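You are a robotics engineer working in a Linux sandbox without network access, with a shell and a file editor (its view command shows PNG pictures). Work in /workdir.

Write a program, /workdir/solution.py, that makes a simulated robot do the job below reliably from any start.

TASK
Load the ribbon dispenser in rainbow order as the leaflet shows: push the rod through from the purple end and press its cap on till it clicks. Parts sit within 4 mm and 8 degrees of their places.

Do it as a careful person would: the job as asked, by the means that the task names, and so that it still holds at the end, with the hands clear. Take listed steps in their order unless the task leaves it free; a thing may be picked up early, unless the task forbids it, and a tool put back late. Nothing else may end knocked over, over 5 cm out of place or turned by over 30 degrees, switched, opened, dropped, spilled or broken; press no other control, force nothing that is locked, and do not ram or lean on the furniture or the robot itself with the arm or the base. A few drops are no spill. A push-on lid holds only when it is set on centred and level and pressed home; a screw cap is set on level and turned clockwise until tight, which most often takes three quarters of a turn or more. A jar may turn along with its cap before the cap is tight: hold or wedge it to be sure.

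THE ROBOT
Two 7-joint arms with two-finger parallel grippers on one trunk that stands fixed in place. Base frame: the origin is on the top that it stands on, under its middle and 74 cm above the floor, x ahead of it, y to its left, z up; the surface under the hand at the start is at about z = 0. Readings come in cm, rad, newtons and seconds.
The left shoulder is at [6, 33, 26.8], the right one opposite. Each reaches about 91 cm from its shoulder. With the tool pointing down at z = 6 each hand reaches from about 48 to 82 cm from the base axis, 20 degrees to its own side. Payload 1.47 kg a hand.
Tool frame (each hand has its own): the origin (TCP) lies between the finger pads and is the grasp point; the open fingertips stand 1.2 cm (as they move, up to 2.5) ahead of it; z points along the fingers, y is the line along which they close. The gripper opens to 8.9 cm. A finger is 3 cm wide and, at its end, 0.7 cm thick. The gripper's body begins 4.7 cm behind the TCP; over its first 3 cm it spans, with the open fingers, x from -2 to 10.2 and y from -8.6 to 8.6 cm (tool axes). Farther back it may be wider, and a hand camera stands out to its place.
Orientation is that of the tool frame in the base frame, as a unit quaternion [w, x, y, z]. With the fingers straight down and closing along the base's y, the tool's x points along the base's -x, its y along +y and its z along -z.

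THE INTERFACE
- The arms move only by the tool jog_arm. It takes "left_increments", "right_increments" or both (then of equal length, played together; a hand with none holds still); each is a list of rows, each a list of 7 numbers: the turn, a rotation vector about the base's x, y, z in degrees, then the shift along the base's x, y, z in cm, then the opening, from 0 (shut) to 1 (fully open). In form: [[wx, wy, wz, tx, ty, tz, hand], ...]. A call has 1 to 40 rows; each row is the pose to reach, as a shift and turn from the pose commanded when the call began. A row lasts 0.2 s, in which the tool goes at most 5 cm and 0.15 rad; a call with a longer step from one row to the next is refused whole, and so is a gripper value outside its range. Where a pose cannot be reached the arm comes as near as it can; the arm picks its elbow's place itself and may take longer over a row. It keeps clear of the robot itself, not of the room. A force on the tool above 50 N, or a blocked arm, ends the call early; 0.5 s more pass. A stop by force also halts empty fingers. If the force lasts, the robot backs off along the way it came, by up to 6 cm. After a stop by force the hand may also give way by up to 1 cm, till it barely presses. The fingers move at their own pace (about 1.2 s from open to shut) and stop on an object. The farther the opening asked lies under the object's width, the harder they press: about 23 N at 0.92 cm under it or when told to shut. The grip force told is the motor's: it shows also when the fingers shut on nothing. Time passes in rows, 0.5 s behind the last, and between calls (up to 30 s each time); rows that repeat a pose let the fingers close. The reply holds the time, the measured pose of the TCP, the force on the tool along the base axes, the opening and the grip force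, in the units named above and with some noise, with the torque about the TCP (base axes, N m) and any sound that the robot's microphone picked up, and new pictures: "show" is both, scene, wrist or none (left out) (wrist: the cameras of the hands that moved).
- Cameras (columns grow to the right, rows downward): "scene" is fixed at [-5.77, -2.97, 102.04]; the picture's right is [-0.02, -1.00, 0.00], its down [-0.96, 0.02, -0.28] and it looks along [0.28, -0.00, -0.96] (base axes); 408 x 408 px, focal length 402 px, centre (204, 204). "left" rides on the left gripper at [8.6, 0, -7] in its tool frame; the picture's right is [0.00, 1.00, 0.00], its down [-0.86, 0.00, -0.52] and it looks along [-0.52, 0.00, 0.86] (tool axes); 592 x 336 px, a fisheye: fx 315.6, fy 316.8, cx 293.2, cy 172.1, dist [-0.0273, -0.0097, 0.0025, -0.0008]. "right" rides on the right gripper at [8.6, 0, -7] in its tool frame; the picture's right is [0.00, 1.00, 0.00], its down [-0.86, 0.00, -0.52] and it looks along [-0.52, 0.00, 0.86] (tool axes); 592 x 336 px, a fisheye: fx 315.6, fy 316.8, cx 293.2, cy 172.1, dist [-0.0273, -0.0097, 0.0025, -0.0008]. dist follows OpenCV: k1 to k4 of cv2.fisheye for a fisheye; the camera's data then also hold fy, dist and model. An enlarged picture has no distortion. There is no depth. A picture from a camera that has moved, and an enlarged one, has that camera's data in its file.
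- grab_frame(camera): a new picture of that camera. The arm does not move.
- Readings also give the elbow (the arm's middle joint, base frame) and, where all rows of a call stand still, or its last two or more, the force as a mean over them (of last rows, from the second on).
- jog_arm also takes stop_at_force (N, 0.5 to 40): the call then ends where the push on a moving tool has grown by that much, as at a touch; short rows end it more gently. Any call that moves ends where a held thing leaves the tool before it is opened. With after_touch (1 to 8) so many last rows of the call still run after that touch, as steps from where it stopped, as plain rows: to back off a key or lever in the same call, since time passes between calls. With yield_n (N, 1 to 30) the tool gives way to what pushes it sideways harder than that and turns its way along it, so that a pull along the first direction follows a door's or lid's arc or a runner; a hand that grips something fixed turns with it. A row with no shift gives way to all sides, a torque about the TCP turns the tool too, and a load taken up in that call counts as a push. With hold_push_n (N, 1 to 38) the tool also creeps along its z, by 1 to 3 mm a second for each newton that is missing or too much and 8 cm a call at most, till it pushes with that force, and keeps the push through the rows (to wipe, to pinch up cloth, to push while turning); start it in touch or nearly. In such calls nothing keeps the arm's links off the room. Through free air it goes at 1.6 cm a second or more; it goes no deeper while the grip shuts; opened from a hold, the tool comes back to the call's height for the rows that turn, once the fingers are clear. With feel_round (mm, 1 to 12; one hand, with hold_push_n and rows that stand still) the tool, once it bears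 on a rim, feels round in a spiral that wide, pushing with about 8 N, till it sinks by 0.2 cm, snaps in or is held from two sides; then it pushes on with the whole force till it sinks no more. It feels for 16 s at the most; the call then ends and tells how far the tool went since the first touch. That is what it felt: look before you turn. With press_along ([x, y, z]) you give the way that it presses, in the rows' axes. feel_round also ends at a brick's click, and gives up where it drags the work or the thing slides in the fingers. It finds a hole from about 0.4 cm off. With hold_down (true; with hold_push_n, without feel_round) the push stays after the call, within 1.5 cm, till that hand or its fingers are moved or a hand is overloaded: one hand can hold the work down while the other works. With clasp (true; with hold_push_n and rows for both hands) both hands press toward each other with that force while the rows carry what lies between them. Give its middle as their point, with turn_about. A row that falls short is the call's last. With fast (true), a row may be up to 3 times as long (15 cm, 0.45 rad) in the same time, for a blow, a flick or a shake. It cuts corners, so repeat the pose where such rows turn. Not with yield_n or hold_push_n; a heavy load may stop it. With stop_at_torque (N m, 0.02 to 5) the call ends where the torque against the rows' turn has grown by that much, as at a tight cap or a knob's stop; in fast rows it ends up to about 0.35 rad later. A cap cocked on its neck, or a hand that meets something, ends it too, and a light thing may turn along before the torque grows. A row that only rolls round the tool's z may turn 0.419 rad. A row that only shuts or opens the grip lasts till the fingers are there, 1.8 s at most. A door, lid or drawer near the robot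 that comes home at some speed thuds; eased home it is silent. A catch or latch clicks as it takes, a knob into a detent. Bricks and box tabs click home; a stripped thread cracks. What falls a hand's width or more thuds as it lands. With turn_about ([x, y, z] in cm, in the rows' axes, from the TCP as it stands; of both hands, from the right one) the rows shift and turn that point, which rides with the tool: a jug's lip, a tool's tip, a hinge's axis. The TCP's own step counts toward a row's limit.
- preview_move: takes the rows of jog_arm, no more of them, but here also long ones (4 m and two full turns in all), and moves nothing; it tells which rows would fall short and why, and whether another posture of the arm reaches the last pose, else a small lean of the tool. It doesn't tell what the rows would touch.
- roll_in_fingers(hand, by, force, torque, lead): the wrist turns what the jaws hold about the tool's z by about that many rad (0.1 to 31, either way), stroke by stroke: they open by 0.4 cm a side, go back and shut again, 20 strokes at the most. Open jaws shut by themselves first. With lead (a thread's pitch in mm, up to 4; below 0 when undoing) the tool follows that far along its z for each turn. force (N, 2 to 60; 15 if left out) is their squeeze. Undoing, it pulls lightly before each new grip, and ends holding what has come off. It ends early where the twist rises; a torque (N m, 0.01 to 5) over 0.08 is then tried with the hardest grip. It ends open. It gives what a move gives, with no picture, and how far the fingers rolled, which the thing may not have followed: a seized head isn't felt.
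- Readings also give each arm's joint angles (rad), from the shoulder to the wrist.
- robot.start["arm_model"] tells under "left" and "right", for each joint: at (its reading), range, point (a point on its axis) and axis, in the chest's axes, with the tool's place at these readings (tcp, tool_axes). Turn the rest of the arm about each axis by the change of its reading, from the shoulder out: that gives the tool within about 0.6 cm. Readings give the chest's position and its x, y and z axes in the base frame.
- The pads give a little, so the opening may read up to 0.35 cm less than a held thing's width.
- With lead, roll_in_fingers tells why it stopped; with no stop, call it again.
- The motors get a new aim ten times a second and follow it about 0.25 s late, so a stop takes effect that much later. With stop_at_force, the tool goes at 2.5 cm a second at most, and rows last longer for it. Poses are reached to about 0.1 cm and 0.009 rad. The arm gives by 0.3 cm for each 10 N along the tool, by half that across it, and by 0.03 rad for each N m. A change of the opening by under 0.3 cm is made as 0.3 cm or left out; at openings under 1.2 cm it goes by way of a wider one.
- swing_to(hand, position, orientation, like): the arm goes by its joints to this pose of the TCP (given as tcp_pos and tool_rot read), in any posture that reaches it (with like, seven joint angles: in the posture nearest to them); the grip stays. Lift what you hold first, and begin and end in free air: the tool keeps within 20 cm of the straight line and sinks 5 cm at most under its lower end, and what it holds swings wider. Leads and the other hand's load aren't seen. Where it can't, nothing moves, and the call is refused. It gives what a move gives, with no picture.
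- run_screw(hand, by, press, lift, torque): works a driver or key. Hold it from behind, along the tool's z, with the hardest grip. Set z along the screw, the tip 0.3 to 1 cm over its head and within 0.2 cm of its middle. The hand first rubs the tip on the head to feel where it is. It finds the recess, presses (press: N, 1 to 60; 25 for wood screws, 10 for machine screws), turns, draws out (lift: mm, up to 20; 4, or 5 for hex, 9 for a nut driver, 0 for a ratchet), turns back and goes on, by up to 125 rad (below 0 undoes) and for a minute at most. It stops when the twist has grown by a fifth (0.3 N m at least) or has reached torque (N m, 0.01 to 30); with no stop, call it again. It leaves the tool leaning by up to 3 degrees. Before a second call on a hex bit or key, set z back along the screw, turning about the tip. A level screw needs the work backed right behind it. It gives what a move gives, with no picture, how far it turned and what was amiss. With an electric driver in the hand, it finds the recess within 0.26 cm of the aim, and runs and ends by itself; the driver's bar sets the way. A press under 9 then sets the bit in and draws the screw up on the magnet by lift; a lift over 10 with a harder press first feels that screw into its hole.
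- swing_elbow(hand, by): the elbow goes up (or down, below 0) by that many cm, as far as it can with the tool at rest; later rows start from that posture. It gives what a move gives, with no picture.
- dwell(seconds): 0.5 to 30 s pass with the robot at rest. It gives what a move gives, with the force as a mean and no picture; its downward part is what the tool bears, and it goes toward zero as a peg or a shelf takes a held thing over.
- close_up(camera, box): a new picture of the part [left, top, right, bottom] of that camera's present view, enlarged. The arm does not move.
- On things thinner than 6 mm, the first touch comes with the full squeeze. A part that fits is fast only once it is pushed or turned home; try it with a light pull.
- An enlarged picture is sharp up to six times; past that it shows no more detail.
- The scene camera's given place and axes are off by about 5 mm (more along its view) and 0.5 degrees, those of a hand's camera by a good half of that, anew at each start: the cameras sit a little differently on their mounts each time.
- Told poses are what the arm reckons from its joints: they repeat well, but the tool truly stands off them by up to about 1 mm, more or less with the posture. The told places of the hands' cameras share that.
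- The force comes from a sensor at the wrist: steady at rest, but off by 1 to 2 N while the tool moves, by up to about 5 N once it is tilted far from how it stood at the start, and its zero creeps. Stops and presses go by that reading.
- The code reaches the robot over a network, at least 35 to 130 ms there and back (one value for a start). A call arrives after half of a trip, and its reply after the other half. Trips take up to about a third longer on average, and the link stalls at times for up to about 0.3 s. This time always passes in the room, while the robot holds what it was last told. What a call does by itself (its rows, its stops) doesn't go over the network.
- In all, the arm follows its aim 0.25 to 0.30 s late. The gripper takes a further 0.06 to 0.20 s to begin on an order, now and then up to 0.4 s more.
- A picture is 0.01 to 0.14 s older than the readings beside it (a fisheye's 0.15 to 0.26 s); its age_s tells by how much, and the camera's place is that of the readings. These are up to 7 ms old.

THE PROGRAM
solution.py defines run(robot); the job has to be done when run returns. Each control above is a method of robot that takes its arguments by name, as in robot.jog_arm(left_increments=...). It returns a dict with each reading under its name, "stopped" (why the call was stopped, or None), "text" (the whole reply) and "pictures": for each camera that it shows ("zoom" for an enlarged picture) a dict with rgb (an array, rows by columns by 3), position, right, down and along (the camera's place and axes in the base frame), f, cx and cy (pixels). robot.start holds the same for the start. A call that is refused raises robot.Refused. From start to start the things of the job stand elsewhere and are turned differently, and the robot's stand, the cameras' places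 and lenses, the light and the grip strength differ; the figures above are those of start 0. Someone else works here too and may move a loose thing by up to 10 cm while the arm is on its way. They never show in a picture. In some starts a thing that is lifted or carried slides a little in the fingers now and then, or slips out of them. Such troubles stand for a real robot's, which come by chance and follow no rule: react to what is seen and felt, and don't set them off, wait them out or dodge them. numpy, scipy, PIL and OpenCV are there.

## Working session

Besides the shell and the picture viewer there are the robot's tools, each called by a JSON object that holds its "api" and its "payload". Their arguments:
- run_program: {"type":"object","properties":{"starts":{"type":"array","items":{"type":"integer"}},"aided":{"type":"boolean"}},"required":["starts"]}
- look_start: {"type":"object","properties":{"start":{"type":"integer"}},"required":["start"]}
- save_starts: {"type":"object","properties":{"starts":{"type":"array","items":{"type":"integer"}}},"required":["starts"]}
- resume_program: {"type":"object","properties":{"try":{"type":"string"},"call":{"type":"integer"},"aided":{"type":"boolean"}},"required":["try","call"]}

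Start 0 reads:
time: 0.0
left_tcp_pos: [38.98, -4.09, 28.67]
left_tool_rot: [0.0, 0.0, 1.0, -0.001]
left_force: [0.0, 0.0, 0.0]
left_wrist_torque: [0.0, 0.0, 0.0]
left_finger_gap: 8.88
left_grip_force: 0.0
left_joint angles: [0.759, 0.059, 0.087, 1.803, -0.003, 1.279, -2.295]
left_elbow: [10.71, 27.9, 55.7]
right_tcp_pos: [38.08, -38.2, 33.43]
right_tool_rot: [-0.001, 0.001, 1.0, -0.001]
right_force: [0.0, 0.0, 0.0]
right_wrist_torque: [0.0, 0.0, 0.0]
right_finger_gap: 8.88
right_grip_force: 0.0
right_joint angles: [-0.981, -0.663, 0.578, 2.204, 0.342, 1.518, 2.62]
right_elbow: [0.3, -19.31, 52.6]
chest position: [-0.01, -0.01, 26.82]
chest axes: [[1.0, 0.0, 0.0], [0.0, 1.0, 0.0], [0.0, 0.0, 1.0]]
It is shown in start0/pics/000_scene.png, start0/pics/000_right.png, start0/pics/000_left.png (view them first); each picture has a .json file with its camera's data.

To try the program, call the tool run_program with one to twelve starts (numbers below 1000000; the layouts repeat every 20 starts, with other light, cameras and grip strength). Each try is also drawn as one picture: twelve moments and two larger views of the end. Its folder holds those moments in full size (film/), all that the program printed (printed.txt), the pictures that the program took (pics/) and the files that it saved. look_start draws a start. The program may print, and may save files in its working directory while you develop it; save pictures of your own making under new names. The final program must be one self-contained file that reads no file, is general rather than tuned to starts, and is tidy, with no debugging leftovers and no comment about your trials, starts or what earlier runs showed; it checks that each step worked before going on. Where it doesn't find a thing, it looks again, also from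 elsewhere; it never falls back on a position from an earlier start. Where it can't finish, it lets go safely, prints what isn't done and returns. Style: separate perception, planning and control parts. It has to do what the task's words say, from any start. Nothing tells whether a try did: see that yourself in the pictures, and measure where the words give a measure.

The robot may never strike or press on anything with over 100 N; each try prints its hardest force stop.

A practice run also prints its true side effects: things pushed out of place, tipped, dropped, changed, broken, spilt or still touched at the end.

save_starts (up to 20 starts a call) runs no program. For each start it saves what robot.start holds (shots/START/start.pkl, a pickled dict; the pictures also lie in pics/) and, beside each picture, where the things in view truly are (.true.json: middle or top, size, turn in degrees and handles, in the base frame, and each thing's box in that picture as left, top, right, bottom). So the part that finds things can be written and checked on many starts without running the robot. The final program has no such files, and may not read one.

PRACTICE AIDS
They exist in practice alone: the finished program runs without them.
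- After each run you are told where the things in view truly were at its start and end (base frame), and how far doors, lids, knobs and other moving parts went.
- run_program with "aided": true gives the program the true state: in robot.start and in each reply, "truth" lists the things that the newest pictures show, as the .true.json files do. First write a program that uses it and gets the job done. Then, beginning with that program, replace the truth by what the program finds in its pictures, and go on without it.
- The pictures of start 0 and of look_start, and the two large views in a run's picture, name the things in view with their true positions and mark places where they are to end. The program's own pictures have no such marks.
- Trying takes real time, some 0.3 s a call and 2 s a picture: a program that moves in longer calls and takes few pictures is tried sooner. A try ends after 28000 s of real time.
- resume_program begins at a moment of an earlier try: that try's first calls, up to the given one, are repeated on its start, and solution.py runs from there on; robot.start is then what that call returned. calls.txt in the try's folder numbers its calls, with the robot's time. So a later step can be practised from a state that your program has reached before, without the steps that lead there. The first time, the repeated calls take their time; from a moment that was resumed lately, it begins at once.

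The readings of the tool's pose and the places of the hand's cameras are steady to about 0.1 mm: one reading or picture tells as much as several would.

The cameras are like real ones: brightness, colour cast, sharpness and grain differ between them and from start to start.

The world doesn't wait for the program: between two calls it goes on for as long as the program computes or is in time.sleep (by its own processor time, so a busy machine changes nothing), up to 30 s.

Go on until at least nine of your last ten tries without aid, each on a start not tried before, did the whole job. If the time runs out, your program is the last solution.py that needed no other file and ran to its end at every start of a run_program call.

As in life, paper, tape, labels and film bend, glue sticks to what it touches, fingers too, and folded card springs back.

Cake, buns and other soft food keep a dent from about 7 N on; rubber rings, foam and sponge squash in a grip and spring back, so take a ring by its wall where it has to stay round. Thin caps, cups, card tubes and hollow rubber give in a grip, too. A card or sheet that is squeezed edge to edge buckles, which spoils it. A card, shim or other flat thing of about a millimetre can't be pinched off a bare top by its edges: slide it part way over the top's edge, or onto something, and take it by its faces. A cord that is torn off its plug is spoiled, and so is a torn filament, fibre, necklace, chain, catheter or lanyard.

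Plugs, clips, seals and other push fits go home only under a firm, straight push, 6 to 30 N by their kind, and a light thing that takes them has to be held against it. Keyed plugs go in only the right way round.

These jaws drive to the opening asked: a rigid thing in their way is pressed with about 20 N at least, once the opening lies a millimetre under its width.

```bash
cd /workdir; ls -laR . | head -50; cat start0/pics/*.json; nproc; python3 -V
```

```text
.:
total 16
drwxr-xr-x  4 agent agent 4096 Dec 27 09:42 .
drwxr-xr-x 22 root  root  4096 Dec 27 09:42 ..
drwxr-xr-x  2 agent agent 4096 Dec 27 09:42 pics
drwxr-xr-x  3 agent agent 4096 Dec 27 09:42 start0

./pics:
total 8
drwxr-xr-x 2 agent agent 4096 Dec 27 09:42 .
drwxr-xr-x 4 agent agent 4096 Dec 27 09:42 ..

./start0:
total 12
drwxr-xr-x 3 agent agent 4096 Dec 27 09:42 .
drwxr-xr-x 4 agent agent 4096 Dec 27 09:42 ..
drwxr-xr-x 2 agent agent 4096 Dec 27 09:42 pics

./start0/pics:
total 840
drwxr-xr-x 2 agent agent   4096 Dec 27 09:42 .
drwxr-xr-x 3 agent agent   4096 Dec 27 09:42 ..
-rw-r--r-- 1 agent agent    271 Jan  1  1970 000_left.json
-rw-r--r-- 1 agent agent 319929 Jan  1  1970 000_left.png
-rw-r--r-- 1 agent agent    268 Jan  1  1970 000_right.json
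-rw-r--r-- 1 agent agent 279244 Jan  1  1970 000_right.png
-rw-r--r-- 1 agent agent    195 Jan  1  1970 000_scene.json
-rw-r--r-- 1 agent agent 231805 Jan  1  1970 000_scene.png
{"position": [30.36, -4.09, 35.63], "right": [0.0009, 1.0, -0.0017], "down": [0.8564, 0.0001, 0.5164], "along": [0.5164, -0.0019, -0.8564], "f": 315.6, "cx": 293.2, "cy": 172.1, "fy": 316.8, "dist": [-0.0273, -0.0097, 0.0025, -0.0008], "model": "fisheye", "age_s": 0.201}{"position": [29.47, -38.2, 40.47], "right": [0.003, 1.0, -0.0009], "down": [0.857, -0.002, 0.5153], "along": [0.5153, -0.0022, -0.857], "f": 315.6, "cx": 293.2, "cy": 172.1, "fy": 316.8, "dist": [-0.0273, -0.0097, 0.0025, -0.0008], "model": "fisheye", "age_s": 0.193}{"position": [-5.77, -2.97, 102.04], "right": [-0.0173, -0.9999, 0.0], "down": [-0.9587, 0.0165, -0.284], "along": [0.284, -0.0049, -0.9588], "f": 402.1, "cx": 204.0, "cy": 204.0, "age_s": 0.027}2
Python 3.13.15
```

View /workdir/start0/pics/000_scene.png

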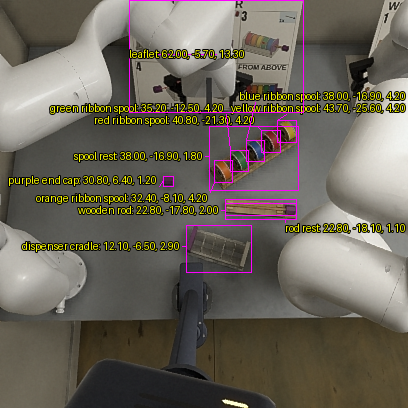

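View /workdir/start0/pics/000_left.png

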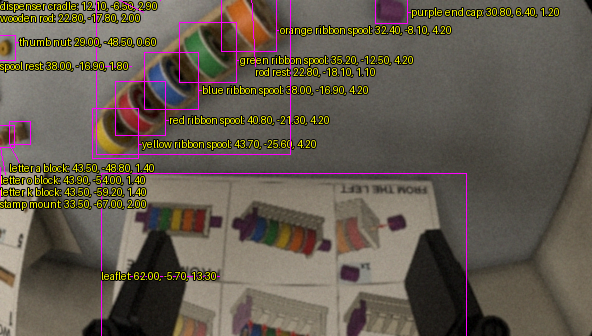

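View /workdir/start0/pics/000_right.png

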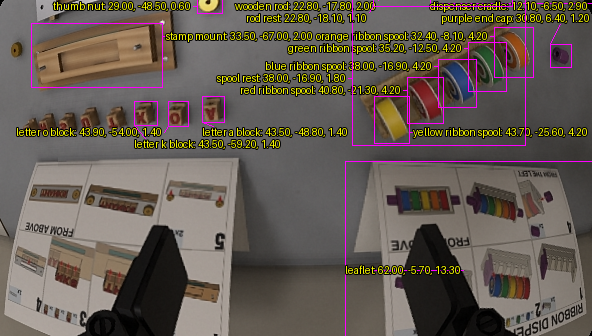

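{"api": "save_starts", "payload": {"starts": [0,1,2,3,4,5,6,7,8,9,10,11,12,13,14,15,16,17,18,19]}}

```text
shots/0: start.pkl, pics/000_scene.true.json, pics/000_right.true.json, pics/000_left.true.json
shots/1: start.pkl, pics/000_scene.true.json, pics/000_right.true.json, pics/000_left.true.json
shots/2: start.pkl, pics/000_scene.true.json, pics/000_right.true.json, pics/000_left.true.json
shots/3: start.pkl, pics/000_scene.true.json, pics/000_right.true.json, pics/000_left.true.json
shots/4: start.pkl, pics/000_scene.true.json, pics/000_right.true.json, pics/000_left.true.json
shots/5: start.pkl, pics/000_scene.true.json, pics/000_right.true.json, pics/000_left.true.json
shots/6: start.pkl, pics/000_scene.true.json, pics/000_right.true.json, pics/000_left.true.json
shots/7: start.pkl, pics/000_scene.true.json, pics/000_right.true.json, pics/000_left.true.json
shots/8: start.pkl, pics/000_scene.true.json, pics/000_right.true.json, pics/000_left.true.json
shots/9: start.pkl, pics/000_scene.true.json, pics/000_right.true.json, pics/000_left.true.json
shots/10: start.pkl, pics/000_scene.true.json, pics/000_right.true.json, pics/000_left.true.json
shots/11: start.pkl, pics/000_scene.true.json, pics/000_right.true.json, pics/000_left.true.json
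shots/12: start.pkl, pics/000_scene.true.json, pics/000_right.true.json, pics/000_left.true.json
shots/13: start.pkl, pics/000_scene.true.json, pics/000_right.true.json, pics/000_left.true.json
shots/14: start.pkl, pics/000_scene.true.json, pics/000_right.true.json, pics/000_left.true.json
shots/15: start.pkl, pics/000_scene.true.json, pics/000_right.true.json, pics/000_left.true.json
shots/16: start.pkl, pics/000_scene.true.json, pics/000_right.true.json, pics/000_left.true.json
shots/17: start.pkl, pics/000_scene.true.json, pics/000_right.true.json, pics/000_left.true.json
shots/18: start.pkl, pics/000_scene.true.json, pics/000_right.true.json, pics/000_left.true.json
shots/19: start.pkl, pics/000_scene.true.json, pics/000_right.true.json, pics/000_left.true.json
```

```bash
cd /workdir; ls shots/0 shots/0/pics; cat shots/0/pics/000_scene.true.json; echo; cat shots/0/pics/000_right.true.json; python3 -c "
import pickle
s=pickle.load(open('shots/0/start.pkl','rb'))
for k,v in s.items():
    if k=='pictures':
        for c,p in v.items(): print(c,{a:(b if a!='rgb' else b.shape) for a,b in p.items()})
    else: print(k,v)
"
```

```text
shots/0:
pics
start.pkl

shots/0/pics:
000_left.json
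000_left.png
000_left.true.json
000_right.json
000_right.png
000_right.true.json
000_scene.json
000_scene.png
000_scene.true.json
{"time_s": 0.0, "things": [{"name": "dispenser cradle", "centre": [12.1, -6.5, 2.9], "size": [15.0, 7.2, 5.8], "yaw": 72.0, "tilt": 0, "foot_top_z": [0.0, 5.8], "box": [186, 225, 251, 272]}, {"name": "red ribbon spool", "centre": [40.8, -21.3, 4.2], "size": [5.3, 5.3, 2.1], "yaw": 33.0, "tilt": 90, "foot_top_z": [1.5, 6.9], "box": [261, 130, 280, 152]}, {"name": "orange ribbon spool", "centre": [32.4, -8.1, 4.2], "size": [5.3, 5.3, 2.1], "yaw": 33.0, "tilt": 90, "foot_top_z": [1.5, 6.9], "box": [214, 160, 232, 182]}, {"name": "yellow ribbon spool", "centre": [43.7, -25.6, 4.2], "size": [5.3, 5.3, 2.1], "yaw": 33.0, "tilt": 90, "foot_top_z": [1.5, 6.9], "box": [277, 120, 296, 142]}, {"name": "green ribbon spool", "centre": [35.2, -12.5, 4.2], "size": [5.3, 5.3, 2.1], "yaw": 33.0, "tilt": 90, "foot_top_z": [1.5, 6.9], "box": [230, 150, 248, 171]}, {"name": "blue ribbon spool", "centre": [38.0, -16.9, 4.2], "size": [5.3, 5.3, 2.1], "yaw": 33.0, "tilt": 90, "foot_top_z": [1.5, 6.9], "box": [246, 140, 264, 161]}, {"name": "wooden rod", "centre": [22.8, -17.8, 2.0], "size": [2.4, 2.4, 18.4], "yaw": 84.0, "tilt": 90, "foot_top_z": [0.8, 3.2], "box": [225, 203, 296, 215]}, {"name": "purple end cap", "centre": [30.8, 6.4, 1.2], "size": [2.4, 2.4, 2.6], "yaw": 89.0, "tilt": 90, "foot_top_z": [0.0, 2.4], "box": [163, 176, 173, 186]}, {"name": "leaflet", "centre": [62.0, -5.7, 13.3], "size": [42.0, 19.3, 26.5], "yaw": -92.0, "tilt": 0, "foot_top_z": [0.0, 26.5], "box": [129, 0, 303, 112]}, {"name": "spool rest", "centre": [38.0, -16.9, 1.8], "size": [25.0, 7.2, 3.6], "yaw": -57.0, "tilt": 0, "foot_top_z": [0.0, 3.6], "box": [209, 126, 298, 190]}, {"name":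 "letter a block", "centre": [43.5, -48.8, 1.4], "size": [1.9, 3.0, 2.8], "yaw": -87.0, "tilt": 0, "foot_top_z": [0.0, 2.9]}, {"name": "rod rest", "centre": [22.8, -18.1, 1.1], "size": [18.5, 3.6, 2.2], "yaw": -96.0, "tilt": 0, "foot_top_z": [0.0, 2.2], "box": [225, 199, 296, 219]}, {"name": "thumb nut", "centre": [29.0, -48.5, 0.6], "size": [2.6, 2.6, 1.1], "yaw": 0.0, "tilt": 0, "foot_top_z": [0.0, 1.1]}, {"name": "letter o block", "centre": [43.9, -54.0, 1.4], "size": [1.9, 3.0, 2.8], "yaw": -94.0, "tilt": 0, "foot_top_z": [0.0, 2.9]}, {"name": "letter k block", "centre": [43.5, -59.2, 1.4], "size": [1.9, 3.0, 2.8], "yaw": -90.0, "tilt": 0, "foot_top_z": [0.0, 2.9]}, {"name": "stamp mount", "centre": [33.5, -67.0, 2.0], "size": [21.6, 5.0, 4.0], "yaw": -90.0, "tilt": 0, "foot_top_z": [0.0, 4.1]}]}
{"time_s": 0.0, "things": [{"name": "dispenser cradle", "centre": [12.1, -6.5, 2.9], "size": [15.0, 7.2, 5.8], "yaw": 72.0, "tilt": 0, "foot_top_z": [0.0, 5.8], "box": [430, -146, 593, 3]}, {"name": "red ribbon spool", "centre": [40.8, -21.3, 4.2], "size": [5.3, 5.3, 2.1], "yaw": 33.0, "tilt": 90, "foot_top_z": [1.5, 6.9], "box": [407, 77, 443, 123]}, {"name": "orange ribbon spool", "centre": [32.4, -8.1, 4.2], "size": [5.3, 5.3, 2.1], "yaw": 33.0, "tilt": 90, "foot_top_z": [1.5, 6.9], "box": [494, 27, 533, 77]}, {"name": "yellow ribbon spool", "centre": [43.7, -25.6, 4.2], "size": [5.3, 5.3, 2.1], "yaw": 33.0, "tilt": 90, "foot_top_z": [1.5, 6.9], "box": [374, 96, 409, 143]}, {"name": "green ribbon spool", "centre": [35.2, -12.5, 4.2], "size": [5.3, 5.3, 2.1], "yaw": 33.0, "tilt": 90, "foot_top_z": [1.5, 6.9], "box": [468, 42, 506, 91]}, {"name": "blue ribbon spool", "centre": [38.0, -16.9, 4.2], "size": [5.3, 5.3, 2.1], "yaw": 33.0, "tilt": 90, "foot_top_z": [1.5, 6.9], "box":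 [438, 59, 476, 107]}, {"name": "wooden rod", "centre": [22.8, -17.8, 2.0], "size": [2.4, 2.4, 18.4], "yaw": 84.0, "tilt": 90, "foot_top_z": [0.8, 3.2], "box": [382, -61, 508, -6]}, {"name": "purple end cap", "centre": [30.8, 6.4, 1.2], "size": [2.4, 2.4, 2.6], "yaw": 89.0, "tilt": 90, "foot_top_z": [0.0, 2.4], "box": [550, 44, 571, 67]}, {"name": "leaflet", "centre": [62.0, -5.7, 13.3], "size": [42.0, 19.3, 26.5], "yaw": -92.0, "tilt": 0, "foot_top_z": [0.0, 26.5], "box": [345, 161, 606, 381]}, {"name": "spool rest", "centre": [38.0, -16.9, 1.8], "size": [25.0, 7.2, 3.6], "yaw": -57.0, "tilt": 0, "foot_top_z": [0.0, 3.6], "box": [352, -6, 525, 145]}, {"name": "letter a block", "centre": [43.5, -48.8, 1.4], "size": [1.9, 3.0, 2.8], "yaw": -87.0, "tilt": 0, "foot_top_z": [0.0, 2.9], "box": [202, 96, 224, 122]}, {"name": "rod rest", "centre": [22.8, -18.1, 1.1], "size": [18.5, 3.6, 2.2], "yaw": -96.0, "tilt": 0, "foot_top_z": [0.0, 2.2], "box": [373, -64, 512, 6]}, {"name": "thumb nut", "centre": [29.0, -48.5, 0.6], "size": [2.6, 2.6, 1.1], "yaw": 0.0, "tilt": 0, "foot_top_z": [0.0, 1.1], "box": [197, -9, 222, 13]}, {"name": "letter o block", "centre": [43.9, -54.0, 1.4], "size": [1.9, 3.0, 2.8], "yaw": -94.0, "tilt": 0, "foot_top_z": [0.0, 2.9], "box": [168, 101, 188, 126]}, {"name": "letter k block", "centre": [43.5, -59.2, 1.4], "size": [1.9, 3.0, 2.8], "yaw": -90.0, "tilt": 0, "foot_top_z": [0.0, 2.9], "box": [134, 101, 157, 125]}, {"name": "stamp mount", "centre": [33.5, -67.0, 2.0], "size": [21.6, 5.0, 4.0], "yaw": -90.0, "tilt": 0, "foot_top_z": [0.0, 4.1], "box": [31, 23, 162, 87]}]}stopped None
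text time: 0.0
left_tcp_pos: [38.98, -4.09, 28.67]
left_tool_rot: [0.0, 0.0, 1.0, -0.001]
left_force: [0.0, 0.0, 0.0]
left_wrist_torque: [0.0, 0.0, 0.0]
left_finger_gap: 8.88
left_grip_force: 0.0
left_joint angles: [0.759, 0.059, 0.087, 1.803, -0.003, 1.279, -2.295]
left_elbow: [10.71, 27.9, 55.7]
right_tcp_pos: [38.08, -38.2, 33.43]
right_tool_rot: [-0.001, 0.001, 1.0, -0.001]
right_force: [0.0, 0.0, 0.0]
right_wrist_torque: [0.0, 0.0, 0.0]
right_finger_gap: 8.88
right_grip_force: 0.0
right_joint angles: [-0.981, -0.663, 0.578, 2.204, 0.342, 1.518, 2.62]
right_elbow: [0.3, -19.31, 52.6]
chest position: [-0.01, -0.01, 26.82]
chest axes: [[1.0, 0.0, 0.0], [0.0, 1.0, 0.0], [0.0, 0.0, 1.0]]
time 0.0
left_tcp_pos [38.98, -4.09, 28.67]
left_tool_rot [0.0, 0.0, 1.0, -0.001]
left_force [0.0, 0.0, 0.0]
left_wrist_torque [0.0, 0.0, 0.0]
left_finger_gap 8.88
left_grip_force 0.0
left_joint angles [0.759, 0.059, 0.087, 1.803, -0.003, 1.279, -2.295]
left_elbow [10.71, 27.9, 55.7]
right_tcp_pos [38.08, -38.2, 33.43]
right_tool_rot [-0.001, 0.001, 1.0, -0.001]
right_force [0.0, 0.0, 0.0]
right_wrist_torque [0.0, 0.0, 0.0]
right_finger_gap 8.88
right_grip_force 0.0
right_joint angles [-0.981, -0.663, 0.578, 2.204, 0.342, 1.518, 2.62]
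right_elbow [0.3, -19.31, 52.6]
chest position [-0.01, -0.01, 26.82]
chest axes [[1.0, 0.0, 0.0], [0.0, 1.0, 0.0], [0.0, 0.0, 1.0]]
scene {'position': array([ -5.77,  -2.97, 102.04]), 'right': array([-0.0173, -0.9999,  0.    ]), 'down': array([-0.9587,  0.0165, -0.284 ]), 'along': array([ 0.284 , -0.0049, -0.9588]), 'f': 402.1, 'cx': 204.0, 'cy': 204.0, 'age_s': 0.027, 'rgb': (408, 408, 3)}
right {'position': array([ 29.47, -38.2 ,  40.47]), 'right': array([ 3.e-03,  1.e+00, -9.e-04]), 'down': array([ 0.857 , -0.002 ,  0.5153]), 'along': array([ 0.5153, -0.0022, -0.857 ]), 'f': 315.6, 'cx': 293.2, 'cy': 172.1, 'fy': 316.8, 'dist': array([-0.0273, -0.0097,  0.0025, -0.0008]), 'model': 'fisheye', 'age_s': 0.193, 'rgb': (336, 592, 3)}
left {'position': array([30.36, -4.09, 35.63]), 'right': array([ 9.0e-04,  1.0e+00, -1.7e-03]), 'down': array([8.564e-01, 1.000e-04, 5.164e-01]), 'along': array([ 0.5164, -0.0019, -0.8564]), 'f': 315.6, 'cx': 293.2, 'cy': 172.1, 'fy': 316.8, 'dist': array([-0.0273, -0.0097,  0.0025, -0.0008]), 'model': 'fisheye', 'age_s': 0.201, 'rgb': (336, 592, 3)}
arm_model {'left': {'at': [0.75957, 0.05917, 0.08657, 1.80258, -0.00419, 1.2788, -2.29441], 'range': [[-3.05433, 3.05433], [-2.02458, 2.05949], [-3.05433, 3.05433], [-0.05236, 3.15905], [-3.05433, 3.05433], [-1.65806, 3.10669], [-3.05433, 3.05433]], 'point': [[6.0, 33.0, 0.0], [6.0, 33.0, 0.0], [7.26, 31.81, 29.25], [10.73, 27.88, 28.94], [33.95, 1.64, 26.55], [33.95, 1.64, 26.55], [38.98, -4.07, 16.86]], 'axis': [[0.0, 0.0, -1.0], [0.6886, 0.7251, 0.0], [-0.0429, 0.0408, -0.9982], [0.7487, 0.6629, -0.0051], [-0.634, 0.7182, 0.2867], [0.7495, 0.6621, -0.0012], [0.0001, 0.0017, 1.0]], 'slides': [False, False, False, False, False, False, False], 'tcp': [38.98, -4.09, 1.88], 'tool_axes': [[-1.0, 0.0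, 0.0001], [0.0, 1.0, -0.0017], [-0.0001, -0.0017, -1.0]]}, 'right': {'at': [-0.98088, -0.66253, 0.57823, 2.2047, 0.34191, 1.51931, 2.61887], 'range': [[-3.05433, 3.05433], [-2.02458, 2.05949], [-3.05433, 3.05433], [-0.05236, 3.15905], [-3.05433, 3.05433], [-1.65806, 3.10669], [-3.05433, 3.05433]], 'point': [[6.0, -33.0, 0.0], [6.0, -33.0, 0.0], [-4.02, -18.02, 23.1], [0.29, -19.31, 25.81], [31.53, -34.36, 31.32], [31.53, -34.36, 31.32], [38.1, -38.18, 21.62]], 'axis': [[0.0, 0.0, 1.0], [0.831, 0.5562, 0.0], [-0.3421, 0.5112, 0.7884], [0.4563, 0.8239, -0.3361], [0.8645, -0.4999, -0.0519], [0.5006, 0.8657, -0.0013], [-0.001, -0.0009, -1.0]], 'slides': [False, False, False, False, False, False, False], 'tcp': [38.09, -38.19, 6.64], 'tool_axes': [[-1.0, 0.0016, 0.001], [0.0015, 1.0, -0.001], [-0.001, -0.0009, -1.0]]}}
```

```bash
cd /workdir; mkdir -p v; python3 -c "
import pickle,numpy as np
from PIL import Image, ImageDraw
for part in range(4):
    W=Image.new('RGB',(3*612,2*612))
    for j in range(5):
        i=part*5+j
        s=pickle.load(open(f'shots/{i}/start.pkl','rb'))
        im=Image.fromarray(s['pictures']['scene']['rgb']).resize((612,612),Image.LANCZOS)
        ImageDraw.Draw(im).text((5,5),str(i),fill=(255,0,0))
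        W.paste(im,((j%3)*612,(j//3)*612))
    W.save(f'v/sc{part}.png')
"
```

```text
(no output)
```

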